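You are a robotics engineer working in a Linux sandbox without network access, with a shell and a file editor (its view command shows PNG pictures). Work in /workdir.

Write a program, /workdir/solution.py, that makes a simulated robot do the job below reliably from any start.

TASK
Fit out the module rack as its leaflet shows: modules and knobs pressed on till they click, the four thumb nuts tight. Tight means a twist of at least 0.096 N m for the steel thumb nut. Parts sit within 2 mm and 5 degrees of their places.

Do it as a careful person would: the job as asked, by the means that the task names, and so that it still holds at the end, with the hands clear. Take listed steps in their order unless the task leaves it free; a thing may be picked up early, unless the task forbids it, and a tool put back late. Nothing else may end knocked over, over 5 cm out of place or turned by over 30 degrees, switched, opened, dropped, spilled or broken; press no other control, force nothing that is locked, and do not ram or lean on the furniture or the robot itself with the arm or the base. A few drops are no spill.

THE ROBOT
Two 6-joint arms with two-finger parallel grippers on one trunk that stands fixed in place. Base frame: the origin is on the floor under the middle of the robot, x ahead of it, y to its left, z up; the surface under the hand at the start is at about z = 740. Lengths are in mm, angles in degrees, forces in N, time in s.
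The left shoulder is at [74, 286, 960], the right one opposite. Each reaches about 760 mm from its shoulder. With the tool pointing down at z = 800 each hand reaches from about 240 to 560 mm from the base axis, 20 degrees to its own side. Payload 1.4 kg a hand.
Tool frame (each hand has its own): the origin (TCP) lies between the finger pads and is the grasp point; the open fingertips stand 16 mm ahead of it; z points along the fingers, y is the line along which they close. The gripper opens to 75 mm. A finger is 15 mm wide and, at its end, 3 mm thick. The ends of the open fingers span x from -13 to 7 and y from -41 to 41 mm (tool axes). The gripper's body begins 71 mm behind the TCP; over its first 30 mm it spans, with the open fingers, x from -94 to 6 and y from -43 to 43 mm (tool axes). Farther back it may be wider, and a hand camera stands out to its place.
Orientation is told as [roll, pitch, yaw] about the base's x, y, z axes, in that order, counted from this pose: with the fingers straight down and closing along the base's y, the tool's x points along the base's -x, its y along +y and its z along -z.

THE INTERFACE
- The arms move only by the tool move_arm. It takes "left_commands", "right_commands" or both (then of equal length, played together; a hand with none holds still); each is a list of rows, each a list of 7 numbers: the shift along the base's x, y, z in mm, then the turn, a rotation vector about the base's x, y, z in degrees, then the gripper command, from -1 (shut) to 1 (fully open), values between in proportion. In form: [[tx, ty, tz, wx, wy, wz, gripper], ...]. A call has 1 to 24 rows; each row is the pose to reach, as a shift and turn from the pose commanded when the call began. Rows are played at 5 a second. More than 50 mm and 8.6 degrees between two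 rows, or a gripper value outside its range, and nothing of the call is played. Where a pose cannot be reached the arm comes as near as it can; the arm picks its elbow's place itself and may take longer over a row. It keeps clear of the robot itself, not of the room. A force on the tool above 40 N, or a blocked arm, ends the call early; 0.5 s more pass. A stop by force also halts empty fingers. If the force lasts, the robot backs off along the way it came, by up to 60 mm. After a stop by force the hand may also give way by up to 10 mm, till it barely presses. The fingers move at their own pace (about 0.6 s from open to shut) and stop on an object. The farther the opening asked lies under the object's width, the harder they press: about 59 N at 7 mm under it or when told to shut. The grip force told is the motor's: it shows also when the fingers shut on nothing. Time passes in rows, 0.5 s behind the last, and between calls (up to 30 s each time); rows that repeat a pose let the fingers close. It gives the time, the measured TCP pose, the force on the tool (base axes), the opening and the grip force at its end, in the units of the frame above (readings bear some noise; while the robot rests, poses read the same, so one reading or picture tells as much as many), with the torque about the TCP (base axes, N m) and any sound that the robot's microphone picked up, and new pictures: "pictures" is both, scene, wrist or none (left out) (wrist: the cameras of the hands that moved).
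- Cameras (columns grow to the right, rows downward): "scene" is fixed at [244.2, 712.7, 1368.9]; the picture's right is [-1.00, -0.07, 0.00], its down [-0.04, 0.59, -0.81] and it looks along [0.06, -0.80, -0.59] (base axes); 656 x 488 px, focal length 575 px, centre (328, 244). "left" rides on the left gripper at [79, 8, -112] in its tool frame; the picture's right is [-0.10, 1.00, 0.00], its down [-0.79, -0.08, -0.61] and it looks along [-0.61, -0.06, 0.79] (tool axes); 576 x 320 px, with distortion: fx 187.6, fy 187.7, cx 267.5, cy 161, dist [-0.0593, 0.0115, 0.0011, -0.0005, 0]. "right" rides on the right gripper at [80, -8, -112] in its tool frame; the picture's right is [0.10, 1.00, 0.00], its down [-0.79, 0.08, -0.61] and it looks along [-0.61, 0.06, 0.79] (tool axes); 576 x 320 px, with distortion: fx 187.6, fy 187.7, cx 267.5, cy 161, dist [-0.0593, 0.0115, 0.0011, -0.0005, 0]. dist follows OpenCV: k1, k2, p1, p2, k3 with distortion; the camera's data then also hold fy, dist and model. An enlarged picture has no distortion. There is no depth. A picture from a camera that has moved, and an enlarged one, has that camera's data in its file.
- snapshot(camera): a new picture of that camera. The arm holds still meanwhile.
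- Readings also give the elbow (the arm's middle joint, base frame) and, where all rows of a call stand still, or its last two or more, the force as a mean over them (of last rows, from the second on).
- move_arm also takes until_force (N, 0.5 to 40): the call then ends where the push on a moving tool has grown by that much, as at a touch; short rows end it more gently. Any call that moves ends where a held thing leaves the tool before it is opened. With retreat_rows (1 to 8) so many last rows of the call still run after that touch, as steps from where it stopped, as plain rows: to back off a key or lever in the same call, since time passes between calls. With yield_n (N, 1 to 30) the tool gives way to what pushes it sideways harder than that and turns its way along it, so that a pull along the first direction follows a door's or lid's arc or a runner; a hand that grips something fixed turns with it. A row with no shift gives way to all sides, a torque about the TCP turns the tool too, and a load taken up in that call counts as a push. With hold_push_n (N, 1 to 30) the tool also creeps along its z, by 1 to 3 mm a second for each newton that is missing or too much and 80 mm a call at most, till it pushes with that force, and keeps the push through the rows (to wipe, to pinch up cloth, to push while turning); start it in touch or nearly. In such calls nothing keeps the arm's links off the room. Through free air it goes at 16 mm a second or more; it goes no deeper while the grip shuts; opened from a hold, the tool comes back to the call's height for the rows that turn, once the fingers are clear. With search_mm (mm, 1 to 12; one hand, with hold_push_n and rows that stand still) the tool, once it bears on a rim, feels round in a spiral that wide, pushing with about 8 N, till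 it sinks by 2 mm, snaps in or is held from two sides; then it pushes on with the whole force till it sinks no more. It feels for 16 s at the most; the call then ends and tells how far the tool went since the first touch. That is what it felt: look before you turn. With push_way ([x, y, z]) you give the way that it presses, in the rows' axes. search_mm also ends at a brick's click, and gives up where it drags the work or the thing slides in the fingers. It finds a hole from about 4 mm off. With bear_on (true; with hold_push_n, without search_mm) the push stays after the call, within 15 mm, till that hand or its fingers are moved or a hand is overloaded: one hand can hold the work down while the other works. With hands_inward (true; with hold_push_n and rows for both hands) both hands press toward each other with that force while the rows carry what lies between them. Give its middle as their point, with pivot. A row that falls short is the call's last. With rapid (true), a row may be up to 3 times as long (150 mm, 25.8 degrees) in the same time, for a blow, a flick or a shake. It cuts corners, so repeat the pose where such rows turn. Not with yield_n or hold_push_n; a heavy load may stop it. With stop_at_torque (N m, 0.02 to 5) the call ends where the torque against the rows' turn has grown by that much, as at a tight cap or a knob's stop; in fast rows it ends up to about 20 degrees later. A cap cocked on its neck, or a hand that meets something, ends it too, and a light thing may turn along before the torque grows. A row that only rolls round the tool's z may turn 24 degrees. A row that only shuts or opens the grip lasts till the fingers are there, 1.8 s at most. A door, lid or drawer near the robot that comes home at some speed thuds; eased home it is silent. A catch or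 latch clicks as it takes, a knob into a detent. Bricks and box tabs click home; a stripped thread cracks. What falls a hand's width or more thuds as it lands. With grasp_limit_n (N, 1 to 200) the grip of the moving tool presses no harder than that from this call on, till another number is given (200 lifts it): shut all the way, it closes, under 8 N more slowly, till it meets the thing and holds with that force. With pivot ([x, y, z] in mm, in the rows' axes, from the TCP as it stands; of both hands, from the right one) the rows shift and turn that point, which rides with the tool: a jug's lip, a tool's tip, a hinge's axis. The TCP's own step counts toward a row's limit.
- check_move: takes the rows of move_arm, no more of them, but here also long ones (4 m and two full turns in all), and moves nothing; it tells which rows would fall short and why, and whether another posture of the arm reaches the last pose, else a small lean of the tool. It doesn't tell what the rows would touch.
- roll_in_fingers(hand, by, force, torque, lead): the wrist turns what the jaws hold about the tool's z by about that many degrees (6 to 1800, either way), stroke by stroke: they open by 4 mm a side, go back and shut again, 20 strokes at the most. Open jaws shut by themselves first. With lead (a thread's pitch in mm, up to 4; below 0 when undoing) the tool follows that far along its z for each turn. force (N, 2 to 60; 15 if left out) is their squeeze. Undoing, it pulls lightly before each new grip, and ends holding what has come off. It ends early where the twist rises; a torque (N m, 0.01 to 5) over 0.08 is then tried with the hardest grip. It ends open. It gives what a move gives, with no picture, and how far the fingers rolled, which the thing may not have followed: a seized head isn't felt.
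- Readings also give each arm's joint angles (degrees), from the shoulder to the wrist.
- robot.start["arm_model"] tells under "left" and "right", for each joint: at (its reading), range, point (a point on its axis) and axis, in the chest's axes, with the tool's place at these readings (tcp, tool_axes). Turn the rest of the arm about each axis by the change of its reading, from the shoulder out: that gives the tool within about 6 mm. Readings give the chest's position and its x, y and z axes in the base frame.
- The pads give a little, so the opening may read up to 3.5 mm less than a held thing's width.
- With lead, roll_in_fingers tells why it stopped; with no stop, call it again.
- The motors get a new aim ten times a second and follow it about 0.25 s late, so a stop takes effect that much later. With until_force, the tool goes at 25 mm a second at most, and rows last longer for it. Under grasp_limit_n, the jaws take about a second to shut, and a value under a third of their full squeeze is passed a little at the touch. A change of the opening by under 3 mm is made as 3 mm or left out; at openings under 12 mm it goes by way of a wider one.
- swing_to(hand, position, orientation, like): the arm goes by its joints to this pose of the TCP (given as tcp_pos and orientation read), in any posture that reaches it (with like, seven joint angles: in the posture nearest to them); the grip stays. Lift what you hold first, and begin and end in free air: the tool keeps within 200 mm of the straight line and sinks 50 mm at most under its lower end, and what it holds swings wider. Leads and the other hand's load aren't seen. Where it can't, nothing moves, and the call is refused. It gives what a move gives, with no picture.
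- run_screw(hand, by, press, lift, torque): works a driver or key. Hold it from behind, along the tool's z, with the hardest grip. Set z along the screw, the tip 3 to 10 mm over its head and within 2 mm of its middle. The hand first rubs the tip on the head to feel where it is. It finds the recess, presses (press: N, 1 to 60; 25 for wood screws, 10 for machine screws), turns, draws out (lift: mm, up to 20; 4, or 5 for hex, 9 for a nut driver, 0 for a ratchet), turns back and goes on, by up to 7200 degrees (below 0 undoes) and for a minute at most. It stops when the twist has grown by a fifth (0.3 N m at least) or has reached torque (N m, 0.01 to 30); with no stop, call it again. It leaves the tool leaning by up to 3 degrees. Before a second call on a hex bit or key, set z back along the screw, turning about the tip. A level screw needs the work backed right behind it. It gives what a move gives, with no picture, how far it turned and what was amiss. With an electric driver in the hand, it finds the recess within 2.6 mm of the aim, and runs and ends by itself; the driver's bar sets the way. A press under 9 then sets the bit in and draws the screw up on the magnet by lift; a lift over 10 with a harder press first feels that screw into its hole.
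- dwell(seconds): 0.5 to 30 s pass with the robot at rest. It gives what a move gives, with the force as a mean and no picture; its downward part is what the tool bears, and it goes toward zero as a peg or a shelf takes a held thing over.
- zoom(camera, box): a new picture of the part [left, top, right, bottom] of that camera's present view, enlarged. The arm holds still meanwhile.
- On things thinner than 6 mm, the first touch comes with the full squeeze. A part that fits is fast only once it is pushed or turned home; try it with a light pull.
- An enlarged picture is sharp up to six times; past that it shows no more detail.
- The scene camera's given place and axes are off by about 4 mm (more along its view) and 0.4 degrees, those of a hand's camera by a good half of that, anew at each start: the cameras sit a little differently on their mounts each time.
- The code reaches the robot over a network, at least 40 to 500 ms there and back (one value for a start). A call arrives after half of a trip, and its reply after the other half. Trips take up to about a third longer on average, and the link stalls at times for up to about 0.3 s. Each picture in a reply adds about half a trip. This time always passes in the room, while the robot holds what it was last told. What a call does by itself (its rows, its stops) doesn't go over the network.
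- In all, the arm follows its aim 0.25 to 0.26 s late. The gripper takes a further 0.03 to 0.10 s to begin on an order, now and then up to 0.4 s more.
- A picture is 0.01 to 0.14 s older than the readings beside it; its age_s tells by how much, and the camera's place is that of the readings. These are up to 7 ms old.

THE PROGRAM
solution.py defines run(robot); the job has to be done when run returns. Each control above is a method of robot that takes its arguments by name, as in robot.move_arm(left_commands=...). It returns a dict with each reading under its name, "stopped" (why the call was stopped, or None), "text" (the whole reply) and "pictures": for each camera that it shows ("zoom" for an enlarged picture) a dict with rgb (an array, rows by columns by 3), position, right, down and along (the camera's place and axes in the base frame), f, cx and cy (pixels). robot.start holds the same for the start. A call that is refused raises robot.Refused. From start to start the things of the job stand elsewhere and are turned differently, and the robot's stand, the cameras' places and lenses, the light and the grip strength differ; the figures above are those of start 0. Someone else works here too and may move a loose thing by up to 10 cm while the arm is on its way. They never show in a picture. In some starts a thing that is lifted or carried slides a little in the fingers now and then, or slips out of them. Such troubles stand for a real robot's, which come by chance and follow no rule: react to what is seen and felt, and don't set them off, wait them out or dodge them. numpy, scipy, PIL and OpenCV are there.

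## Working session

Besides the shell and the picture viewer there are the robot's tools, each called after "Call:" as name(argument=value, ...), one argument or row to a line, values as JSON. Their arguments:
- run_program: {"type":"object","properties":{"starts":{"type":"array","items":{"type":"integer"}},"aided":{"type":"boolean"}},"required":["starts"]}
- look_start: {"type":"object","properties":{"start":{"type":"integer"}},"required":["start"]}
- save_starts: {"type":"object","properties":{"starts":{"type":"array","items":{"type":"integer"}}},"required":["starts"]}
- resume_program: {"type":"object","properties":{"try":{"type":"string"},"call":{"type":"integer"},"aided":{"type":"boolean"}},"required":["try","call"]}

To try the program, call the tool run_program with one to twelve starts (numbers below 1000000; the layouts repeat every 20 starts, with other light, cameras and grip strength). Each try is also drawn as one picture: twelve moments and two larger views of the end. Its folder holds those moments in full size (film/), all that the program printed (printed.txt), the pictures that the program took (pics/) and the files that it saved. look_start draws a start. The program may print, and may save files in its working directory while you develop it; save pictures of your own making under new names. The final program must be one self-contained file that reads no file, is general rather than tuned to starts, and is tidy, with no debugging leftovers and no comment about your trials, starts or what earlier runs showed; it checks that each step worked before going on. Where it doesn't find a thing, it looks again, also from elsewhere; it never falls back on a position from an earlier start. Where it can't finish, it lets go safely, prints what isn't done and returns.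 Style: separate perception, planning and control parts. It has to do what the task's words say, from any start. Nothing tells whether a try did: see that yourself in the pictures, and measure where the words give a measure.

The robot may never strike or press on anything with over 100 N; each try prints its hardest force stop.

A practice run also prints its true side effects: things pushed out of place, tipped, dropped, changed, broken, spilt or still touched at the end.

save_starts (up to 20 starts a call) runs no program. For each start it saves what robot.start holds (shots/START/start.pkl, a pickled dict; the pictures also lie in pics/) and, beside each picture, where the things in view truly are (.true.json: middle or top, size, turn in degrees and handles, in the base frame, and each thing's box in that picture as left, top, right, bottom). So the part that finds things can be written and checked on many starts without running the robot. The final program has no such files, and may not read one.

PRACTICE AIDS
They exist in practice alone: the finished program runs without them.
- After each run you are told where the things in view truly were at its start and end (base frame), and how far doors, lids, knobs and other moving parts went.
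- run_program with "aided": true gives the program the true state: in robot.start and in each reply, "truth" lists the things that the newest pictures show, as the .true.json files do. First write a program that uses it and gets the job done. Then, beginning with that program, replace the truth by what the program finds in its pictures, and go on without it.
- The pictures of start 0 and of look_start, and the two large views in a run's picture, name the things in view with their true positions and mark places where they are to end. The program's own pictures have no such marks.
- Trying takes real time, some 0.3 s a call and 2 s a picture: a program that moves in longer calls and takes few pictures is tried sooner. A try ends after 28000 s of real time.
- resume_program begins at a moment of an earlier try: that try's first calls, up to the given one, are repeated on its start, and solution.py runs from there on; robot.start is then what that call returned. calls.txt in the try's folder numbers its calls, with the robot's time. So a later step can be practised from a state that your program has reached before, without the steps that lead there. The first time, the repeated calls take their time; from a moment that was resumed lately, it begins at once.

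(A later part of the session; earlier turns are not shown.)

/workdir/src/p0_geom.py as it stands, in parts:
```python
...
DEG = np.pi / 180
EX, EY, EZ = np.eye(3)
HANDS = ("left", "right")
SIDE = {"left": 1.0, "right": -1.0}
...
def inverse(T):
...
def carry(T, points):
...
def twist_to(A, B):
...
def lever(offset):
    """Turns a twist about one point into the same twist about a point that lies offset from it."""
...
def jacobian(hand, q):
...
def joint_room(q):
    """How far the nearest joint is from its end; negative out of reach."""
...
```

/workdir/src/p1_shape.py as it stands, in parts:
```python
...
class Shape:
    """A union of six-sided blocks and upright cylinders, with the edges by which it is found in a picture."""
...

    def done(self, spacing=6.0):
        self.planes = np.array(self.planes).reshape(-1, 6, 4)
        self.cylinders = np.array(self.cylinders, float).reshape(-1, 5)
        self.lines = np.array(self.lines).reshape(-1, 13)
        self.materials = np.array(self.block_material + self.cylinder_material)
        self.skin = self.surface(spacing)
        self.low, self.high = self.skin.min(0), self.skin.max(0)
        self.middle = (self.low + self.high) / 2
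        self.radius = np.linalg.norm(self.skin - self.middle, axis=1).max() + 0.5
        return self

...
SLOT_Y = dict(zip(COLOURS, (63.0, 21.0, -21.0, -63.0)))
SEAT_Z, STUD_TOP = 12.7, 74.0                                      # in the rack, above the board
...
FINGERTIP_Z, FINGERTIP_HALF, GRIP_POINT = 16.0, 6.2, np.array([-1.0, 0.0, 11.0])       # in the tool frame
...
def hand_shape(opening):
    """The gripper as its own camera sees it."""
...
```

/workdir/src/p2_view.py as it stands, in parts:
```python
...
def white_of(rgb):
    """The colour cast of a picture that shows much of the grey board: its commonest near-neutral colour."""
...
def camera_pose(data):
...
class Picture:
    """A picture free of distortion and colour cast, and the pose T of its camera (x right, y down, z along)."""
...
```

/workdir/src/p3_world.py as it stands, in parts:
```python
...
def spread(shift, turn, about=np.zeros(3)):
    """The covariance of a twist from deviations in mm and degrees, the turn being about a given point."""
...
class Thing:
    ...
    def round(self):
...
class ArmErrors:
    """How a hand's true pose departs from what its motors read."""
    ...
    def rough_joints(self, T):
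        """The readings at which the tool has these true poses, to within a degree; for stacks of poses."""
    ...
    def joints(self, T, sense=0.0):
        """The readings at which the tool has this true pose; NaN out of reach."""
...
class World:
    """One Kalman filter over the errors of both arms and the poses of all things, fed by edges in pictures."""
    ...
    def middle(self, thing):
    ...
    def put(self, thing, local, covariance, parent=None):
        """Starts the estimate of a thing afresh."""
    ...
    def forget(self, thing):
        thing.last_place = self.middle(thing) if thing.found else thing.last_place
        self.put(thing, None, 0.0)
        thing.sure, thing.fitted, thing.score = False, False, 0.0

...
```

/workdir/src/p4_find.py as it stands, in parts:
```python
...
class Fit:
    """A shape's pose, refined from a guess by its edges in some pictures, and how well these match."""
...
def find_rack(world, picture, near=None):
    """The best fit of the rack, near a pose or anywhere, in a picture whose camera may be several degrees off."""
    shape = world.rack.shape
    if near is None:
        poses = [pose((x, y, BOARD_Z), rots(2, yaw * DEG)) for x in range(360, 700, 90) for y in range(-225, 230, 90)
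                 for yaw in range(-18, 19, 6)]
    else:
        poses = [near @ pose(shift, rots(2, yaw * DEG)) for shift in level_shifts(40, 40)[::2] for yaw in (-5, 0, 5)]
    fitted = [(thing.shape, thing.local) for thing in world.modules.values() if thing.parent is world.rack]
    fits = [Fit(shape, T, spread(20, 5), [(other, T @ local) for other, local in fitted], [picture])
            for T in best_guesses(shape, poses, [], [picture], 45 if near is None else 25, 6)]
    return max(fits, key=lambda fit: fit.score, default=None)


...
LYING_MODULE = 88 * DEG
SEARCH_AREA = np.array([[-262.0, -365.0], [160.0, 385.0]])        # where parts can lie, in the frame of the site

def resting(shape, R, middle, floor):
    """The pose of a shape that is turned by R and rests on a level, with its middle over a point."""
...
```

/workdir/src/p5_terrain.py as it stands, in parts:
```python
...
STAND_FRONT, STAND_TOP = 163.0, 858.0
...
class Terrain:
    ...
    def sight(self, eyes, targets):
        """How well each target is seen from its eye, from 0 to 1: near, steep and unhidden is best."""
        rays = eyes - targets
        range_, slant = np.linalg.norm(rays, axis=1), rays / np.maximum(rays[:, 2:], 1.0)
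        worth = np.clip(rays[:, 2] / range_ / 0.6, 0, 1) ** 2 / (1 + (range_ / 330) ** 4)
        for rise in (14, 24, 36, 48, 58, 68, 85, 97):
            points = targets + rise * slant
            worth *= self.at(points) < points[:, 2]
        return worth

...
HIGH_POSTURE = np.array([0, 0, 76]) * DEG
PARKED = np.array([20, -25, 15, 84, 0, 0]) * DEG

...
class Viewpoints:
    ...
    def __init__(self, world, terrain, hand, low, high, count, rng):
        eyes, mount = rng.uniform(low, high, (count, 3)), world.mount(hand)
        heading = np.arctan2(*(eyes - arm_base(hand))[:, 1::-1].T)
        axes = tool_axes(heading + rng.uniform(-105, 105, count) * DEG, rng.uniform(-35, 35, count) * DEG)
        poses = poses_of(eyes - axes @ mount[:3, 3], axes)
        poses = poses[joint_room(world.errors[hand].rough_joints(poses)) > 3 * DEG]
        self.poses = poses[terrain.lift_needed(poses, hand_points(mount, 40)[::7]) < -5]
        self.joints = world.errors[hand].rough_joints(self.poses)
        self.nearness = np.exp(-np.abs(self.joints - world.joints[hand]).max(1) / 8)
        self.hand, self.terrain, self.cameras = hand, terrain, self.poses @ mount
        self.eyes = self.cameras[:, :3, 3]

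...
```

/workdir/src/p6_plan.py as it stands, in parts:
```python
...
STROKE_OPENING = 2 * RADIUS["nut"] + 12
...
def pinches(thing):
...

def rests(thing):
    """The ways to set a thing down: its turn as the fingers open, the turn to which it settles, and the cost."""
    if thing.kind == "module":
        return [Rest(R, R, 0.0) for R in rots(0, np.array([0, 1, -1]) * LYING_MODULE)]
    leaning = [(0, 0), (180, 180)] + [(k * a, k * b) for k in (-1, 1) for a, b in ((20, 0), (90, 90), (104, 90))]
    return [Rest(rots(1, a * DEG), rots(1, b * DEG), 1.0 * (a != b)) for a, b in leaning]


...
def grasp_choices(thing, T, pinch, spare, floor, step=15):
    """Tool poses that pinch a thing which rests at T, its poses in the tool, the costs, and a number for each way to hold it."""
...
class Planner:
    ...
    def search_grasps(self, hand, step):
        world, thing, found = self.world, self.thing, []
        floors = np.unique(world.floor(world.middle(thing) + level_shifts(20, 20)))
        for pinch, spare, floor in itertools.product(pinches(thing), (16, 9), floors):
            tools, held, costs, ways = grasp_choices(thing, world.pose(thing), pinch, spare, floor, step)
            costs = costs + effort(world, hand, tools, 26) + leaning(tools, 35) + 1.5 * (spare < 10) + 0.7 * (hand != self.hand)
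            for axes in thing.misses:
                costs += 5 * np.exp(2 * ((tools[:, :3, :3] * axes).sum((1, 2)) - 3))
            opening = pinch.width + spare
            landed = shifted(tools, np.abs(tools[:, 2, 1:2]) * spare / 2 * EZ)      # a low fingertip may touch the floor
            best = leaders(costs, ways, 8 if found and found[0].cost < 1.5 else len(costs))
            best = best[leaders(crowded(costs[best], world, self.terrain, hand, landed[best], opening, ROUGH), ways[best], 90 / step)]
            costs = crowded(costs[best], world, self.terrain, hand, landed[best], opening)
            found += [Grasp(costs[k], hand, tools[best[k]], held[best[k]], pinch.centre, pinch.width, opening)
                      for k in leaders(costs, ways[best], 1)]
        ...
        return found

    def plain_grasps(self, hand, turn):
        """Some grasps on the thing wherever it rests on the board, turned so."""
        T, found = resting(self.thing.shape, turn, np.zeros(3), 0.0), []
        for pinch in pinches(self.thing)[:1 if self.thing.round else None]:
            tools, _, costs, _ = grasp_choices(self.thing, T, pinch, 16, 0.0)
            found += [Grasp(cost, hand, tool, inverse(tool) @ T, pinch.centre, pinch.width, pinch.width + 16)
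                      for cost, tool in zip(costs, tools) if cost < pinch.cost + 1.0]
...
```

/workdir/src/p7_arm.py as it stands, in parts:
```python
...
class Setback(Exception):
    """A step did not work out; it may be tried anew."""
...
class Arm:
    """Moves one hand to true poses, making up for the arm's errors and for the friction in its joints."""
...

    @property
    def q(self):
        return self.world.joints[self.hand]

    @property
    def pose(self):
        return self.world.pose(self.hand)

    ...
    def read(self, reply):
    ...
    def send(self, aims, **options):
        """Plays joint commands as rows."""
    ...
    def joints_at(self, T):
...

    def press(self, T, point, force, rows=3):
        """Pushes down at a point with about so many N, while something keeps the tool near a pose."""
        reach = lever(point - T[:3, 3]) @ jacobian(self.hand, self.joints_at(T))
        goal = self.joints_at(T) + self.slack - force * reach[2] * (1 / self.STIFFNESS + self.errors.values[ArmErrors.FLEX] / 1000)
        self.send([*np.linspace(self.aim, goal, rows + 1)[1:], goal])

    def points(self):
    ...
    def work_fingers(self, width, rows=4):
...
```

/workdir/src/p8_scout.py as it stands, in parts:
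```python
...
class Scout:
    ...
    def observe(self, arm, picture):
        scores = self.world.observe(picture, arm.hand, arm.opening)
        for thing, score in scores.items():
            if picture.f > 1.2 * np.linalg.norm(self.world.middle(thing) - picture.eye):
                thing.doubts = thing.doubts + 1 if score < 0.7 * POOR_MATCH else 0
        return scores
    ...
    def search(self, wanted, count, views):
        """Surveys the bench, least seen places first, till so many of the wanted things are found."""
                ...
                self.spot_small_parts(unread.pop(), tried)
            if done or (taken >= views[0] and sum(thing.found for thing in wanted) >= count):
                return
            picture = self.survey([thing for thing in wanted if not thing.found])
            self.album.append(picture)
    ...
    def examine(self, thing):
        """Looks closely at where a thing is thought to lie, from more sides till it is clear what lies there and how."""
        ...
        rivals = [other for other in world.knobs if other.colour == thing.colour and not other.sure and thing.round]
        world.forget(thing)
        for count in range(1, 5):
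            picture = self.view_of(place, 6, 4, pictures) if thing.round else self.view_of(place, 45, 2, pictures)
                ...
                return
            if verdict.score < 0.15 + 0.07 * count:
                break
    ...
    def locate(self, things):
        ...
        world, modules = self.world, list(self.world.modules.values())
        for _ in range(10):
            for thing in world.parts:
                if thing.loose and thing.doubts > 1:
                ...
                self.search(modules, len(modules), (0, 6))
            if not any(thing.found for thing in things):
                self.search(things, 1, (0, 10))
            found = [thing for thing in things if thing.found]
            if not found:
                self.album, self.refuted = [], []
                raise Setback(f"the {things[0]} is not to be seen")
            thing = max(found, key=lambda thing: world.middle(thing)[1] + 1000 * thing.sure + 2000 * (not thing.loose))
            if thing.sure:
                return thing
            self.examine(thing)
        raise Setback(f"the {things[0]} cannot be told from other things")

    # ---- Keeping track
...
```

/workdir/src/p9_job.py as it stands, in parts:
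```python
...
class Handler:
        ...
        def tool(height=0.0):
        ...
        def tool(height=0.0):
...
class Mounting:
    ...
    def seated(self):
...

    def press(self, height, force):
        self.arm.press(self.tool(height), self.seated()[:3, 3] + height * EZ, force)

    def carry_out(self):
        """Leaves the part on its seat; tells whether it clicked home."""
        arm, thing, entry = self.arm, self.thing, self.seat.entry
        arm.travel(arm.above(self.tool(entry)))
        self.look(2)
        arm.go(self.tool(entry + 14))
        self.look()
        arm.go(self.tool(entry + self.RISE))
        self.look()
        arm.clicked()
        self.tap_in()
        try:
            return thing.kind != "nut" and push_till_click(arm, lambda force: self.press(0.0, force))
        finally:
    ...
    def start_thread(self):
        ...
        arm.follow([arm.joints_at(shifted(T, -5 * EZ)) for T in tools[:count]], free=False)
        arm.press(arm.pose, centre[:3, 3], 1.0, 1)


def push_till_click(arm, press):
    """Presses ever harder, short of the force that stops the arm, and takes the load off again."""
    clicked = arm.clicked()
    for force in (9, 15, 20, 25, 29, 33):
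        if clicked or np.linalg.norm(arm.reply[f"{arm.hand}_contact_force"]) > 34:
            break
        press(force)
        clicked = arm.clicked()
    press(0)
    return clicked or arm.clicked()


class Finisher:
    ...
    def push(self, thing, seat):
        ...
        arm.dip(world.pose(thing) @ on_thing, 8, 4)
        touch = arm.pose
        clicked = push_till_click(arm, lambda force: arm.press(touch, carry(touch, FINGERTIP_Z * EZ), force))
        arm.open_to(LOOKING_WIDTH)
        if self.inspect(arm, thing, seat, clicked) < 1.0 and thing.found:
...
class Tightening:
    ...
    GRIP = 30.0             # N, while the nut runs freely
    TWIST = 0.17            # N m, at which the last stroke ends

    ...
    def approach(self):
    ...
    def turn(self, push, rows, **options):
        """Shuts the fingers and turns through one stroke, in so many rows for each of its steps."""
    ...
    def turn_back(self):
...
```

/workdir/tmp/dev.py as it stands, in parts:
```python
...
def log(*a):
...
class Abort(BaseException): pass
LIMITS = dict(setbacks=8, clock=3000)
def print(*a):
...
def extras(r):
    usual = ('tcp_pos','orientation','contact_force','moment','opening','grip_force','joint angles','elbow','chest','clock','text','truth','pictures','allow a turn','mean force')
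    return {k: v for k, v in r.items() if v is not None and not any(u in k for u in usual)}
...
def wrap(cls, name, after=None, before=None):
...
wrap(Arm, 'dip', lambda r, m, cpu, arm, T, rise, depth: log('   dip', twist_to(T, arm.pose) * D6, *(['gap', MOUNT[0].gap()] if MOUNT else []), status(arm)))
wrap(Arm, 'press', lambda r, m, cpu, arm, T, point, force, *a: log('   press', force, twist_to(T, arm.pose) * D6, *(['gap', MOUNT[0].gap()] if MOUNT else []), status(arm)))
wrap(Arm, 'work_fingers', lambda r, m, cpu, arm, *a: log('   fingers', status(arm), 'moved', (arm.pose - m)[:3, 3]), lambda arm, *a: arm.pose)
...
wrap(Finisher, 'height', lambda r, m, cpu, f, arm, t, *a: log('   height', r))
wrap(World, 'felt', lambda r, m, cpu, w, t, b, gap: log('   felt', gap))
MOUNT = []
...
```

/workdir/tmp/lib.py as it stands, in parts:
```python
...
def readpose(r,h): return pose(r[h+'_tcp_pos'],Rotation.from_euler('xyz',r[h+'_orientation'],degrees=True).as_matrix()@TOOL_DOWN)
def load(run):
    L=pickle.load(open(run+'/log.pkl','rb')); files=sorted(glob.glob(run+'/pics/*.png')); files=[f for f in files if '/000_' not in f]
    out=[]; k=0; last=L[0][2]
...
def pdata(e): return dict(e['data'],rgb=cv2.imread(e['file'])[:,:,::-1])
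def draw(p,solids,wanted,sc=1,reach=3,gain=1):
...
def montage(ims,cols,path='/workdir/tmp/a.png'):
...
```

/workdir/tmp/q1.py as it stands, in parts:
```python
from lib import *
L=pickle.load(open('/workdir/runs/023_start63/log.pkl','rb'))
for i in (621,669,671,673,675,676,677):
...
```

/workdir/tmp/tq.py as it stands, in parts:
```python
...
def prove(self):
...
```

```bash
cd /workdir; awk -F'[][]' '$2>=153 && $2<=176' runs/023_start63/trace.txt | grep -v "verdict\|! {'stops so far" | cut -c1-190; echo;  awk -F'[][]' '$2>=112 && $2<=158' runs/023_start66/trace.txt | grep -v "verdict\|! {'stops so far" | cut -c1-190
```

```text
[154]     see l f349 cam [ 0.1  0.5 -0.2 -0.2  0.   0. ] R0.77 B0.74
[154]  examined yellow module [  10.1 -170.2   36.1] a0 0.85
[154]  PLAN yellow module final cost 3.9 right w26/42 yaw-1 tilt22 roll0 -> [  0. -21.  13.] a0 yaw-1 tilt23 roll-0 cpu 0
[157]     see r f350 cam [-0.1  0.2  0.1  0.1 -0.3  0.1] R0.85 B0.85 ym0.81
[158]    go [ 1.8 -0.6 -0.6  0.2 -0.2  0. ]
[159]     see r f352 cam [-0.1  0.3  0.2  0.  -0.1 -0. ] R0.86 B0.85 ym0.82
[160]    go [-0.3 -0.6 -1.6 -0.   0.2 -0.1]
[161]    dip [-1.3 -0.1 -2.1  0.1 -0.1  0. ] F[-0.2  0.4  3.8] Mz -0.02 op 41.6
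[162]    fingers F[-0.1 -0.6  3.4] Mz -0.01 op 39.8 moved [-0.2  0.  -0.2]
[163]    fingers F[-2.6 -1.2  0.6] Mz 0.01 op 41.8 moved [-1.  -0.5 -2.4]
[163] PRINT Setback: the fingers did not close on the yellow module as planned.
[166]     see r f347 cam [ 0.2  0.  -0.7  0.  -0.1 -0. ] R0.87 B0.68 bm0.82
[166]  examined yellow module [  10.5 -169.7   36.1] a0 0.89
[166]  PLAN yellow module final cost 4.2 right w8/24 yaw89 tilt22 roll-0 -> [  0. -21.  13.] a0 yaw89 tilt22 roll-0 cpu 0
[168]     see r f352 cam [ 0.1 -0.8  0.7 -0.1 -0.  -0.2] R0.87 B0.85 ym0.81 tn0.84 tn0.83
[169]    go [-0.3 -0.8 -1.3 -0.1  0.   0.1]
[170]     see r f353 cam [ 0.2  0.1  0.   0.  -0.  -0. ] R0.87 B0.85 ym0.80 tn0.83 tn0.81
[171]    go [-2.1 -0.7 -1.8 -0.1  0.4 -0.1]
[172]    dip [ 0.3  0.   0.2  0.1 -0.4 -0. ] F[-0.6  0.   1.7] Mz 0.03 op 23.8
[173]    fingers F[-2.9 -1.3  2.4] Mz 0.03 op 7.6 moved [-0.8 -0.3 -1.3]
[174]     see r f355 cam [ 0.3 -0.2  0.1  0.  -0.   0. ] R0.85 B0.85 ym0.84 tn0.84 tn0.84 tn0.80 held [-0.5  0.1 -0.1 -0.  -0.  -0. ]
[176]     see r f355 cam [-0.6 -0.6 -0.  -0.1  0.  -0.1] R0.79 B0.84 bm0.83 ym0.84 tn0.74 tn0.81 tn0.85 rlk0.76 blk0.83 rsk0.81 ysk0.84 held [-0.1 -0.   0.  -0.  -0.1 -0. ]
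[176]  PICKED yellow module [-1.2  0.1 -1.  -0.  -0.1 -0.1] 337.40

[112]    go [-1.7  0.6 -2.  -0.1  0.6  0.1]
[113]     see r f355 cam [ 0.1  0.2 -0.   0.   0.1  0. ] B0.85 rm0.73 ym0.64 tn0.61 glk0.79 held [ 0.   0.1  0.1  0.  -0.   0.1]
[114]    dip [-0.4 -0.2  1.3  0.1  0.1 -0.1] F[-2.1 -0.1  3.1] Mz 0.01 op 7.7
[115]    fingers F[-0.2  0.1 -0.1] Mz -0.07 op 25.6 moved [-0.2 -0.1  0.1]
[116]  SET red module 208.90
[118]     see r f349 cam [-0.1  0.2 -0.3 -0.1  0.  -0.1] R0.85 B0.72 ym0.71 tn0.80
[118]  examined red module [ -85.7 -265.1   19.5] a88 0.83
[118]  PLAN red module via cost 14.2 right w8/24 yaw109 tilt-36 roll-0 -> [-103.   48.   -0.] a0 yaw0 tilt52 roll0 cpu 0
[121]     see r f356 cam [ 1.2  0.4  0.7 -0.2 -0.2  0.1] B0.85 rm0.70 ym0.72 tn0.84 glk0.83
[122]    go [-0.9 -1.3  0.2 -0.3  0.   0.2]
[123]     see r f355 cam [-0.1 -0.6  0.1  0.1  0.   0.1] B0.85 rm0.68 ym0.63
[124]    go [ 0.1  0.5 -0.3 -0.4  0.3  0.3]
[125]    dip [-0.9 -0.4 -0.6  0.  -0.1 -0.1] F[ 0.  -0.1  1.8] Mz 0.05 op 25.6
[126]    fingers F[0.7 1.  2.6] Mz -0.11 op 7.7 moved [3.  1.3 0.6]
[127]     see r f354 cam [ 0.3 -0.5  0.4 -0.1 -0.1 -0.1] B0.85 rm0.69 ym0.65 held [-1.   0.4 -1.  -0.6 -0.2 -0.2]
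[129]     see r f354 cam [ 0.1 -0.1 -0.7  0.1 -0.  -0.1] B0.84 rm0.72 ym0.72 glk0.75 held [ 0.  -0.1 -0.   0.1 -0.1 -0. ]
[129]  PICKED red module [-0.9  0.3 -0.8 -0.5 -0.5 -0.2] 231.60
[132]     see r f348 cam [-0.7  0.8 -0.6  0.1 -0.1  0. ] R0.79 rm0.72 bm0.84 ym0.61 gsk0.73 held [ 0.  -0.1 -0.1  0.2  0.1  0.1]
[133]    go [-2.8 -1.1 -2.4 -0.7  0.5  0.7]
[134]     see r f354 cam [ 0.2 -0.1 -0.6  0.  -0.1 -0.1] R0.69 rm0.75 bm0.82 rsk0.84 held [-0.1 -0.   0.1  0.1 -0.2  0. ]
[135]    dip [-1.  -0.3  0.3  0.1 -0.1 -0.1] F[-1.4 -0.3  1.8] Mz 0.03 op 7.7
[136]    fingers F[-0.5  0.7  0.4] Mz -0.01 op 25.6 moved [-0. -0.  0.]
[137]  SET red module 247.20
[139]     see r f352 cam [-0.4  0.1  0.2 -0.   0.2 -0. ] R0.66 B0.86 bm0.83 ym0.73 tn0.82 rlk0.84 rsk0.82 ysk0.85
[139]  examined red module [-104.    46.9   36.2] a0 0.91
[139]  PLAN red module final cost 1.4 left w26/42 yaw-90 tilt15 roll0 -> [ 0. 63. 13.] a0 yaw0 tilt15 roll-0 cpu 0
[142]     see l f353 cam [0.6 0.6 0.5 0.3 0.  0.1] R0.72 B0.80 rm0.12 tn0.42 rlk0.30 blk0.76 rsk0.81 ysk0.86
[142] PRINT Setback: the red module is not as it was last seen.
[144]     see l f347 cam [ 0.  -0.6  0.2  0.1  0.1 -0. ] R0.79 bm0.81 ym0.75 gm0.73 blk0.79 ylk0.73 rsk0.55
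[146]     see l f344 cam [ 0.  -0.4  0.4  0.   0.1  0.1] R0.78 B0.85 bm0.84 ym0.54 gm0.75 ylk0.82 rsk0.83 gsk0.74
[146]  examined red module REFUTED [-104.    46.9   36.2]
[148]     see l f350 cam [-0.3  0.  -0.7 -0.1 -0.4  0. ] R0.82 B0.84 gm0.75 tn0.63 rlk0.84 blk0.61 ylk0.73 rsk0.85
[148] SEARCHED 4 272.00 cpu 0.95
[150]     see l f350 cam [-0.4 -0.9  0.8  0.   0.1 -0. ] R0.77 B0.85 bm0.81 ym0.72 gm0.67 tn0.29 tn0.80 tn0.81 rlk0.81 blk0.80 ylk0.80 rsk0.82 ysk0.82 gsk0.74
[150]  examined red module [-158.5   23.6   36. ] a0 0.92
[150]  PLAN red module final cost 0.9 left w26/42 yaw-80 tilt15 roll0 -> [ 0. 63. 13.] a0 yaw0 tilt15 roll-0 cpu 0
[152]     see l f353 cam [ 0.3  0.4 -0.1  0.1 -0.1  0. ] R0.79 B0.85 rm0.79 tn0.27 tn0.79 rlk0.79 rsk0.86 ysk0.84
[153]    go [ 0.4 -0.4  0.3 -0.   0.1 -0.1]
[154]     see l f353 cam [-0.   0.2 -0.2  0.  -0.  -0. ] R0.79 B0.85 rm0.79 tn0.29 tn0.81 rlk0.78 ysk0.84
[155]    dip [ 0.5 -0.5 -0.6 -0.2 -0.   0.2] F[ 2.  -1.4  1.2] Mz -0.01 op 41.3
[156]    fingers F[ 1.3  0.3 -0.1] Mz 0.0 op 25.6 moved [-0.2  0.2 -0.2]
[157]     see l f355 cam [ 0.  -0.3 -0.  -0.   0.1  0.1] R0.80 B0.85 rm0.78 tn0.30 tn0.81 rlk0.81 rsk0.88 held [ 0.7 -0.1 -0.6  0.2  0.2  0.3]
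```

```bash
cd /workdir; cp -r src src_bak2; cat > tmp/ed1.py <<'E'
import re
def sub(f,a,b,n=1):
    p='/workdir/src/'+f; s=open(p).read(); assert s.count(a)>=1,(f,a); assert n==0 or s.count(a)==n,(f,a,s.count(a)); open(p,'w').write(s.replace(a,b))
E
cat > tmp/e.py <<'E'
from ed1 import sub
# composite shape
sub('p1_shape.py','''    def done(self, spacing=6.0):
''','''    def add(self, other, shift):
        """Takes in a finished shape, moved by a shift."""
        x, y, z = shift
        self.planes += [np.c_[planes[:, :3], planes[:, 3] + planes[:, :3] @ shift] for planes in other.planes]
        self.corners += [corners + shift for corners in other.corners]
        self.block_material += other.block_material
        self.cylinder_material += other.cylinder_material
        for name, move in (("lines", np.r_[shift, shift, np.zeros(7)]), ("rings", (x, y, 0, z)),
                           ("cylinders", (x, y, 0, z, z)), ("flanks", (x, y, 0, z, z))):
            getattr(self, name).extend(np.add(entry, move) for entry in getattr(other, name))
        return self

    def done(self, spacing=6.0):
''')
sub('p4_find.py','''    shape = world.rack.shape
    if near is None:''','''    shape = Shape().add(world.rack.shape, np.zeros(3))
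    for module in world.modules.values():
        if module.parent is world.rack:
            shape.add(module.shape, module.local[:3, 3])
    shape.done()
    if near is None:''')
sub('p4_find.py','''    fitted = [(thing.shape, thing.local) for thing in world.modules.values() if thing.parent is world.rack]
    fits = [Fit(shape, T, spread(20, 5), [(other, T @ local) for other, local in fitted], [picture])
            for T in best_guesses''','''    fits = [Fit(shape, T, spread(20, 5), [], [picture])
            for T in best_guesses''')
sub('p4_find.py','[[-262.0, -365.0], [160.0, 385.0]]','[[-262.0, -355.0], [160.0, 358.0]]')
sub('p8_scout.py','''        for thing, score in scores.items():
            if picture.f > 1.2 * np.linalg.norm(self.world.middle(thing) - picture.eye):
''','''        for thing in scores:
            score = max(score for part, score in scores.items() if part is thing or (part.parent is thing and part.fitted))
            if picture.f > 1.2 * np.linalg.norm(self.world.middle(thing) - picture.eye):
''')
# convincing finds
sub('p3_world.py','''    @property
    def loose(self):''','''    @property
    def plain(self):
        """Whether it has been found beyond doubt; shadows and print may pass for a nut."""
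        return self.found and (self.sure or self.kind != "nut" or self.score > 0.68)

    @property
    def loose(self):''')
sub('p3_world.py','self.middle(thing) if thing.found else thing.last_place','self.middle(thing) if thing.plain else thing.last_place')
sub('p8_scout.py','sum(thing.found for thing in wanted) >= count','sum(thing.plain for thing in wanted) >= count')
sub('p8_scout.py','[thing for thing in wanted if not thing.found])','[thing for thing in wanted if not thing.plain])')
sub('p8_scout.py','''            if not any(thing.found for thing in things):
                self.search(things, 1, (0, 10))
            found = [thing for thing in things if thing.found]
            if not found:
                self.album, self.refuted = [], []
                raise Setback(f"the {things[0]} is not to be seen")
            thing = max(found, key=lambda thing: world.middle(thing)[1] + 1000 * thing.sure + 2000 * (not thing.loose))
            if thing.sure:
                return thing
            self.examine(thing)
        raise Setback(f"the {things[0]} cannot be told from other things")
''','''            if not any(thing.plain for thing in things):
                self.search(things, 1, (0, 3 if len(self.album) > 9 else 10))
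            found = [thing for thing in things if thing.found]
            if not found:
                break
            thing = max(found, key=lambda thing: (not thing.loose, thing.sure, thing.plain, world.middle(thing)[1]))
            if thing.sure:
                return thing
            self.examine(thing)
        self.album, self.refuted = [], []
        raise Setback(f"the {things[0]} is not to be seen")
''')
sub('p8_scout.py','for _ in range(10):\n            for thing in world.parts:','for _ in range(6):\n            for thing in world.parts:')
sub('p8_scout.py','''        world.forget(thing)
        for count in range(1, 5):''','''        least_looks = 1 + thing.plain
        world.forget(thing)
        for count in range(1, 5):''')
sub('p8_scout.py','if verdict.score < 0.15 + 0.07 * count:','if verdict.score < 0.15 + 0.07 * count and count >= least_looks:')
sub('p5_terrain.py','''        for rise in (14, 24,''','''        worth *= targets[:, 0] + (STAND_TOP - targets[:, 2]) * slant[:, 0] > STAND_FRONT + 20
        for rise in (14, 24,''')
sub('p5_terrain.py','PARKED = np.array([20, -25','PARKED = np.array([42, -25')
sub('p5_terrain.py','''        poses = poses[joint_room(world.errors[hand].rough_joints(poses)) > 3 * DEG]
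''','''        joints = world.errors[hand].rough_joints(poses)
        poses = poses[(joint_room(joints) > 3 * DEG) & (joints[:, 0] * SIDE[hand] > -76 * DEG)]
''')
# openings
sub('p6_plan.py','''def rests(thing):''','''def spares(thing):
    """By how much the fingers may open beyond a pinch; over a module they stay narrower than its panel."""
    return (16, 9) if thing.round else (13, 9)


def rests(thing):''')
sub('p6_plan.py','itertools.product(pinches(thing), (16, 9), floors)','itertools.product(pinches(thing), spares(thing), floors)')
sub('p6_plan.py','''        T, found = resting(self.thing.shape, turn, np.zeros(3), 0.0), []
''','''        T, spare, found = resting(self.thing.shape, turn, np.zeros(3), 0.0), spares(self.thing)[0], []
''')
sub('p6_plan.py','grasp_choices(self.thing, T, pinch, 16, 0.0)','grasp_choices(self.thing, T, pinch, spare, 0.0)')
sub('p6_plan.py','pinch.width, pinch.width + 16)','pinch.width, pinch.width + spare)')
# press
sub('p7_arm.py','''    def press(self, T, point, force, rows=3):
        """Pushes down at a point with about so many N, while something keeps the tool near a pose."""
        reach = lever(point - T[:3, 3]) @ jacobian(self.hand, self.joints_at(T))
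        goal = self.joints_at(T) + self.slack - force * reach[2] * (1 / self.STIFFNESS + self.errors.values[ArmErrors.FLEX] / 1000)
        self.send([*np.linspace(self.aim, goal, rows + 1)[1:], goal])
''','''    def press(self, T, point, *forces):
        """Pushes down at a point with about so many N in turn, while something keeps the tool near a pose."""
        q = self.joints_at(T)
        reach = lever(point - T[:3, 3]) @ jacobian(self.hand, q)
        give = reach[2] * (1 / self.STIFFNESS + self.errors.values[ArmErrors.FLEX] / 1000)
        goals = [q + self.slack - force * give for force in forces]
        self.send([aim for a, b in zip([self.aim, *goals], goals) for aim in (*np.linspace(a, b, 4)[1:], b, b)])
''')
sub('p9_job.py','''    def press(self, height, force):
        self.arm.press(self.tool(height), self.seated()[:3, 3] + height * EZ, force)
''','''    def press(self, height, *forces):
        self.arm.press(self.tool(height), self.seated()[:3, 3] + height * EZ, *forces)
''')
sub('p9_job.py','push_till_click(arm, lambda force: self.press(0.0, force))','push_till_click(arm, self.tool(0.0), self.seated()[:3, 3], thing)')
sub('p9_job.py','arm.press(arm.pose, centre[:3, 3], 1.0, 1)','arm.press(arm.pose, centre[:3, 3], 1.0)')
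sub('p9_job.py','''def push_till_click(arm, press):
    """Presses ever harder, short of the force that stops the arm, and takes the load off again."""
    clicked = arm.clicked()
    for force in (9, 15, 20, 25, 29, 33):
        if clicked or np.linalg.norm(arm.reply[f"{arm.hand}_contact_force"]) > 34:
            break
        press(force)
        clicked = arm.clicked()
    press(0)
    return clicked or arm.clicked()
''','''def push_till_click(arm, tool, point, thing):
    """Presses at a point of a part ever harder, taking the load off each time; tells whether it clicked."""
    with contextlib.suppress(Setback):          # an arm that stops has given all it can, and takes the load off itself
        for force in (14, 20, 26, 31) if thing.round else (21, 26, 31):
            if arm.clicked():
                return True
            arm.press(tool, point, force, 0.0)
    return arm.clicked()
''')
sub('p9_job.py','''        touch = arm.pose
        clicked = push_till_click(arm, lambda force: arm.press(touch, carry(touch, FINGERTIP_Z * EZ), force))
''','''        clicked = push_till_click(arm, arm.pose, carry(arm.pose, FINGERTIP_Z * EZ), thing)
''')
sub('p9_job.py','''    def carry_out(self):
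        self.approach()
        sweep, turned = 15.0 * (len(self.on_seat) - 1), 0.0
        while turned < 3600:
            height = self.height()
            if height < 0.3:
                break
            self.turn(5.0 * (height > 4), 1, grasp_limit_n=self.GRIP, rapid=True)
            self.turn_back()
            turned += sweep
        self.prove()
''','''    def run_down(self):
        """Turns the nut in quick strokes till it has come down on its panel, or sinks no more."""
        heights, window = [self.height()], 1 + 42 // (len(self.on_seat) - 1)
        while heights[-1] > 0.3 and (len(heights) <= window or heights[-1 - window] - heights[-1] > 0.5):
            self.turn(5.0 * (heights[-1] > 4), 1, grasp_limit_n=self.GRIP, rapid=True)
            self.turn_back()
            heights.append(self.height())

    def pull_tight(self):
        """Makes a slow stroke with the hardest grip; tells whether the full twist stopped it at once."""
        arm, start = self.arm, self.arm.pose
        try:
            self.turn(0.0, 3, grasp_limit_n=Arm.FULL_GRIP, stop_at_torque=self.TWIST)
        except Setback:
            tight = "torque" in str(arm.reply["stopped"]) and abs(twist_to(start, arm.pose)[5]) < 30 * DEG
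            arm.work_fingers(STROKE_OPENING)
            self.approach()
            return tight
        self.turn_back()
        return False

    def carry_out(self):
        """The nut counts as tight once it has withstood the full twist twice on end, down on its panel."""
        self.approach()
        self.run_down()
        withstood = 0
        for _ in range(7):
            withstood = withstood + 1 if self.pull_tight() else 0
            height = self.height()
            if withstood == 2:
                self.nut.fitted = height < 1.2
                return
''')
sub('p9_job.py','TWIST = 0.17 ','TWIST = 0.18 ')
E
cd tmp; python3 e.py; cd ..; python3 - <<'E'
s=open('/workdir/tmp/dev.py').read()
s=s.replace("lambda r, m, cpu, arm, T, point, force, *a: log('   press', force,","lambda r, m, cpu, arm, T, point, *force: log('   press', force,")
s=s.replace("'allow a turn','mean force')","'allow a turn','mean force','stops so far','stopped in row')")
s=s.replace("wrap(World, 'felt'","wrap(Tightening, 'pull_tight', lambda r, m, cpu, t: log('   TIGHT', r))\nwrap(World, 'felt'")
s=s.replace("LIMITS = dict(setbacks=8, clock=3000)","LIMITS = dict(setbacks=7, clock=2400)")
open('/workdir/tmp/dev.py','w').write(s)
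E
export OPENBLAS_NUM_THREADS=1; ./build.sh tmp/dev.py; cat tmp/rp.py | head -50
```

```text
2718 solution.py
exec(open('/workdir/tmp/lib.py').read())
def truth_of(s):
    seen={}
    for f in glob.glob(f'/workdir/shots/{s}/pics/*.true.json'):
        for t in json.load(open(f))['things']: seen[(t['name'],tuple(t['centre']))]=t
    return list(seen.values())
def replay(run, verbose=False):
    """world with rack, board and modules; all zoom pictures with true camera poses"""
    s=int(run.split('start')[1])%20
    R=Replay(run); world=R.world; locked=set(); pics=[]; n=0
    for e,h,op,p in R.pictures():
        if not e['zoom'] and h not in locked:
            fit=find_rack(world,p)
            if not(fit and fit.score>.57): continue
            if not world.rack.found: world.put(world.rack, pose((*fit.T[:2,3], BOARD_Z), rots(2, np.arctan2(fit.T[1,0],fit.T[0,0]))), spread((60,60,0.1),(0.05,0.05,10)))
            world.seen_at(h, world.rack, inverse(p.T)@fit.T, 4*fit.covariance+spread(1,.3)); locked.add(h)
        world.observe(p,h,op); world.site=world.pose(world.rack)
        if not world.board.found: world.put(world.board, best_guesses(world.board.shape,[world.pose(world.rack)@pose((-60,0,0))],world.solids(),[p],40,1)[0], spread((5,5,.1),(.05,.05,1)))
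        p.call=e['i']; p.cam=h; pics.append(p)
        lastwide=max(x['i'] for x in R.P if not x['zoom'])
        if e['i']==lastwide+1: world.anchor(world.board)
        p.survey=e['i']>lastwide+1
        if p.survey:
            for c,m in world.modules.items():
                sp=None if m.found else module_spot(world,p,c)
                for place in [] if sp is None else [sp]:
                    v=Verdict(world,[m],place,[q for q in pics if q.survey],35)
                    if v.score>.42: world.put(m,v.fit.T,v.fit.covariance+spread((1.2,1.2,0),(0,0,.5)))
    return world,[p for p in pics if p.survey],s
def cached(run):
    f=run+'/replay.pkl'
    if not os.path.exists(f):
        w,pics,s=replay(run)
        pickle.dump(dict(s=s,poses=[w.pose(t) if t.found else None for t in w.things],mounts=w.mounts,pics=[dict(p.__dict__,hand=p.hand[1],image=p.image.astype(np.float16),op=2*p.hand[0].corners[-2][4:,1].min()-.4) for p in pics]),open(f,'wb'))
    d=pickle.load(open(f,'rb')); w=World(d['mounts']); pics=[]
    for t,T in zip(w.things,d['poses']):
        if T is not None: w.put(t,T,spread(.5,.2))
    w.site=w.pose(w.rack)
    for q in d['pics']:
        p=Picture.__new__(Picture); p.__dict__.update(q); p.image=p.image.astype(np.float32); p.hand=(hand_shape(q['op']),q['hand']); pics.append(p)
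    return w,pics,d['s']
def truths(world,s):
    M=world.pose(world.rack)@inverse(pose((*RACKS[s],750))); out=[]
    for t in truth_of(s):
        n=t['name']
        if 'knob' in n or 'nut' in n:
            p=carry(M,t['centre'])
            if not any(np.linalg.norm(p-o[1])<4 for o in out): out.append((n,p,t['tilt']))
    return out
def thing_named(world,n):
```

```bash
cd /workdir/tmp; export OPENBLAS_NUM_THREADS=1; cat > e.py <<'E'
from ed1 import sub
sub('p9_job.py','''            if arm.clicked():
                return True
            arm.press(tool, point, force, 0.0)
''','''            arm.press(tool, point, force, 0.0)
            if arm.clicked():
                return True
''')
E
python3 e.py; cat > q6.py <<'E'
from lib import *
L,P=load('/workdir/runs/023_start63'); st=L[0][2]
w=World({h:inverse(readpose(st,h))@camera_pose(st['pictures'][h]) for h in HANDS})
w.put(w.rack,pose((430,75,750)),spread(1,1))
for c,m in w.modules.items(): w.put(m,pose((0,SLOT_Y[c],SEAT_Z)),spread(1,1),w.rack)
white=None
for e in P:
    if not e['zoom'] and (e['i']>970 or white is None) and e['i']<1000:
        d=pdata(e)
        if white is None: white=white_of(d['rgb']); continue
        p=Picture(d,white); p.hand=(hand_shape(24),readpose(e['read'],e['cam']))
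        print(e['i'],*[(round(f.score,2),f.T[:3,3]) for f in (find_rack(w,p,w.pose(w.rack)),find_rack(w,p))])
E
python3 q6.py
```

```text
978 (np.float64(0.09), array([477.82,  18.21, 746.27])) (np.float64(0.4), array([ 640.04, -180.16,  744.37]))
981 (np.float64(0.07), array([361.37, 151.83, 753.85])) (np.float64(0.09), array([349.63, 234.83, 752.38]))
983 (np.float64(0.23), array([502.61,  60.57, 745.4 ])) (np.float64(0.24), array([619.6 , 245.23, 740.96]))
985 (np.float64(0.03), array([499.21,  98.91, 748.32])) (np.float64(0.06), array([601.31, 106.97, 745.46]))
987 (np.float64(0.06), array([422.77,  59.86, 756.18])) (np.float64(0.08), array([317.07, 271.55, 750.92]))
989 (np.float64(0.09), array([460.62,   4.87, 747.78])) (np.float64(0.33), array([ 635.41, -103.43,  734.17]))
991 (np.float64(0.06), array([462.86,  61.66, 747.9 ])) (np.float64(0.13), array([679.22, 268.88, 736.99]))
993 (np.float64(0.01), array([481.04, 143.12, 747.67])) (np.float64(0.06), array([ 518.42, -210.92,  745.08]))
995 (np.float64(0.09), array([485.87,  90.85, 756.24])) (np.float64(0.23), array([ 678.19, -281.98,  745.45]))
997 (np.float64(0.02), array([498.37, 148.65, 756.54])) (np.float64(0.13), array([675.92,  67.75, 744.18]))
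999 (np.float64(0.04), array([485.32,  94.23, 751.23])) (np.float64(0.09), array([664.19,  16.92, 745.75]))
```

```bash
cd /workdir/tmp; export OPENBLAS_NUM_THREADS=1; cat > q6.py <<'E'
from lib import *
L,P=load('/workdir/runs/023_start63'); st=L[0][2]
w=World({h:inverse(readpose(st,h))@camera_pose(st['pictures'][h]) for h in HANDS})
w.put(w.rack,pose((430,75,750)),spread(1,1))
for c,m in w.modules.items(): w.put(m,pose((0,SLOT_Y[c],SEAT_Z)),spread(1,1),w.rack)
white=None; ims=[]
shape = Shape().add(w.rack.shape, np.zeros(3))
for module in w.modules.values(): shape.add(module.shape, module.local[:3, 3])
shape.done()
for e in P:
    if not e['zoom'] and (e['i']>970 or white is None) and e['i']<986:
        d=pdata(e)
        if white is None: white=white_of(d['rgb']); print(e['file'],white); continue
        p=Picture(d,white); p.hand=(hand_shape(24),readpose(e['read'],e['cam']))
        f=find_rack(w,p,w.pose(w.rack)); print(e['file'],f.score)
        ims.append(draw(p,[(shape,w.pose(w.rack))],[0],1.5))
montage(ims,2)
E
python3 q6.py; ls ../runs/023_start63/pics | wc -l;  ls ../runs/023_start63/pics | tail -3
```

```text
/workdir/runs/023_start63/pics/004_left.png [1.1  1.01 0.89]
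/workdir/runs/023_start63/pics/847_zoom.png 0.09002671113092997
/workdir/runs/023_start63/pics/852_zoom.png 0.07498124068140012
/workdir/runs/023_start63/pics/855_zoom.png 0.22816274862716723
/workdir/runs/023_start63/pics/857_zoom.png 0.02861376643770086
762
995_zoom.png
997_zoom.json
997_zoom.png
```

View /workdir/tmp/a.png

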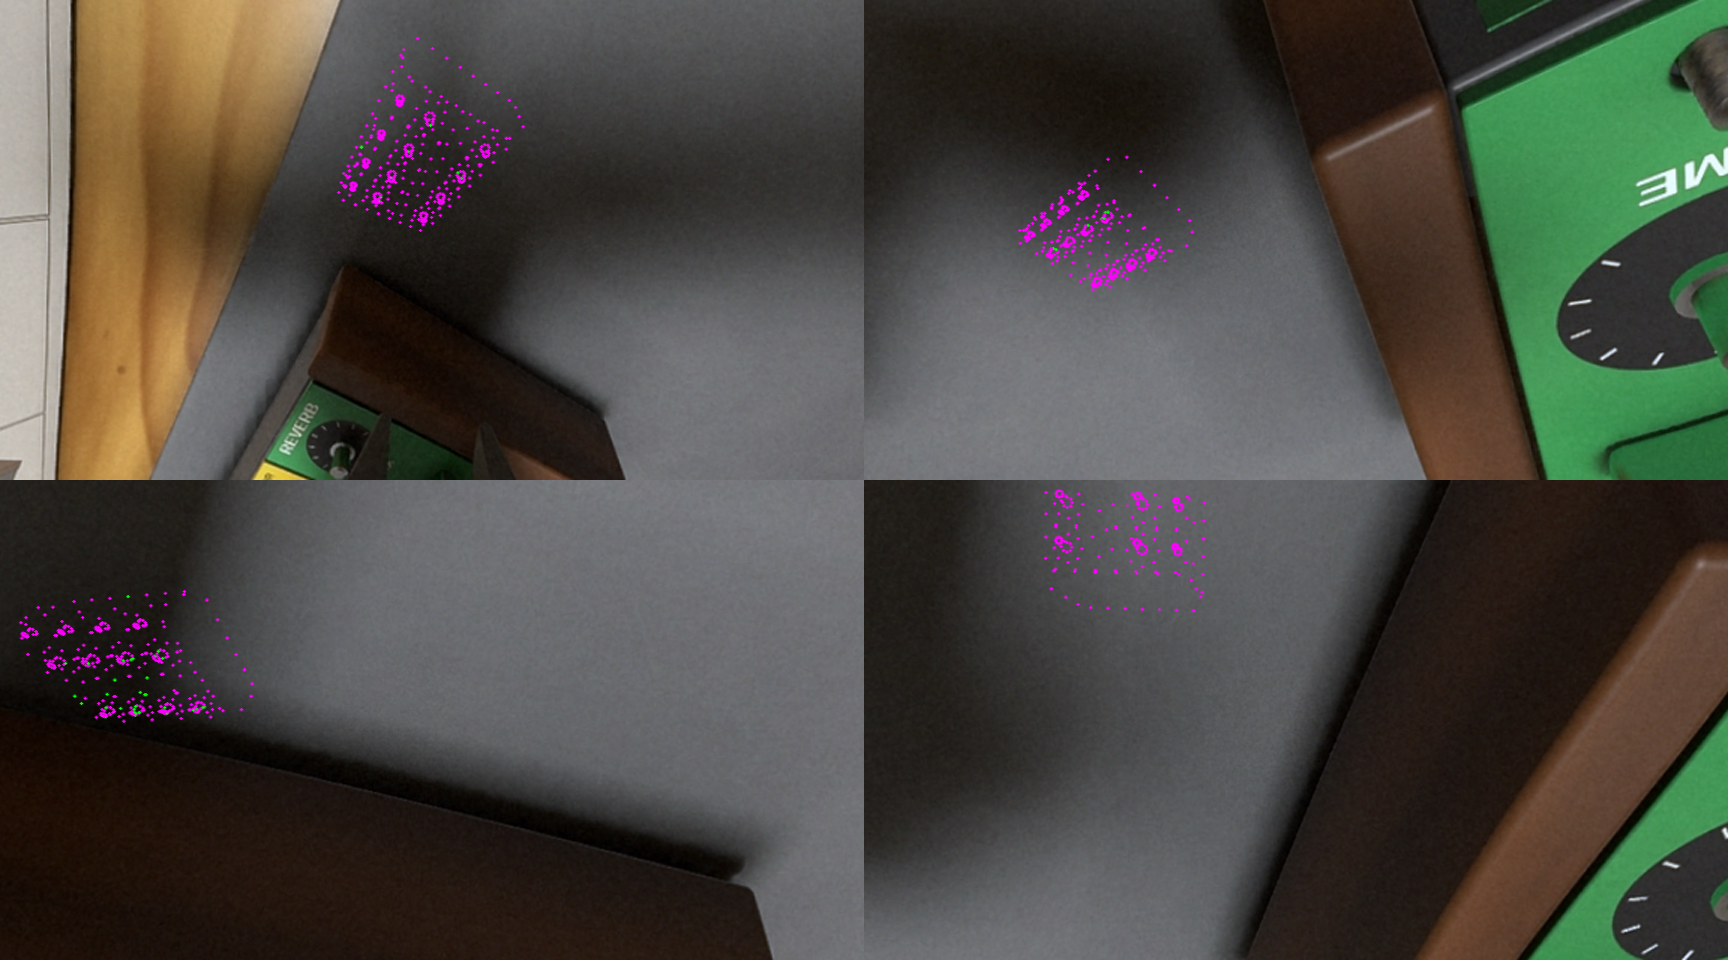

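```bash
cd /workdir/tmp; export OPENBLAS_NUM_THREADS=1; sed -i "s|files=sorted(glob.glob(run+'/pics/\*.png'));|files=sorted(glob.glob(run+'/pics/*.png'),key=lambda f:int(os.path.basename(f).split('_')[0]));|" lib.py; sed -i "s/e\['i'\]<986/e['i']<1000/; s/ims.append(draw(p,\[(shape,w.pose(w.rack))\],\[0\],1.5))/g=find_rack(w,p); print(g.score,f.T[:3,3],g.T[:3,3])/; s/^montage.*//" q6.py; python3 q6.py
```

```text
/workdir/runs/023_start63/pics/004_left.png [1.1  1.01 0.89]
/workdir/runs/023_start63/pics/1043_left.png 0.5485908595557332
0.5480261756510936 [386.81  83.79 739.97] [386.77  83.79 739.91]
/workdir/runs/023_start63/pics/1046_left.png 0.3678688072022818
0.3746362794138933 [377.78  58.93 757.18] [378.14  58.6  756.67]
/workdir/runs/023_start63/pics/1048_left.png 0.3936141165527959
0.39230281294891994 [377.77  48.13 753.14] [377.31  49.35 754.57]
/workdir/runs/023_start63/pics/1050_left.png 0.4903138223592816
0.49285929307540405 [395.18  45.13 765.99] [394.94  45.66 765.6 ]
/workdir/runs/023_start63/pics/1052_left.png 0.5459921218284525
0.46731299702604795 [398.41  48.48 771.61] [404.26  41.76 762.62]
/workdir/runs/023_start63/pics/1054_left.png 0.46215723291986793
0.49210850074637275 [378.26  48.65 756.  ] [375.37  51.03 759.17]
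/workdir/runs/023_start63/pics/1056_left.png 0.44594088660959097
0.3881569147828615 [370.37  57.05 746.19] [375.46  51.97 740.39]
/workdir/runs/023_start63/pics/1058_left.png 0.4379596320654098
0.4461131594414818 [374.4   51.53 756.74] [373.77  52.68 757.69]
/workdir/runs/023_start63/pics/1060_left.png 0.38579601732393176
0.3579384967119714 [371.01  54.47 759.82] [375.16  47.8  754.14]
/workdir/runs/023_start63/pics/1062_left.png 0.29990217544524916
0.4224038768334407 [373.09  60.72 737.94] [367.85  63.69 736.98]
/workdir/runs/023_start63/pics/1064_left.png 0.3445474017116263
0.33899447478733014 [379.39  42.76 751.77] [380.22  42.07 751.24]
```

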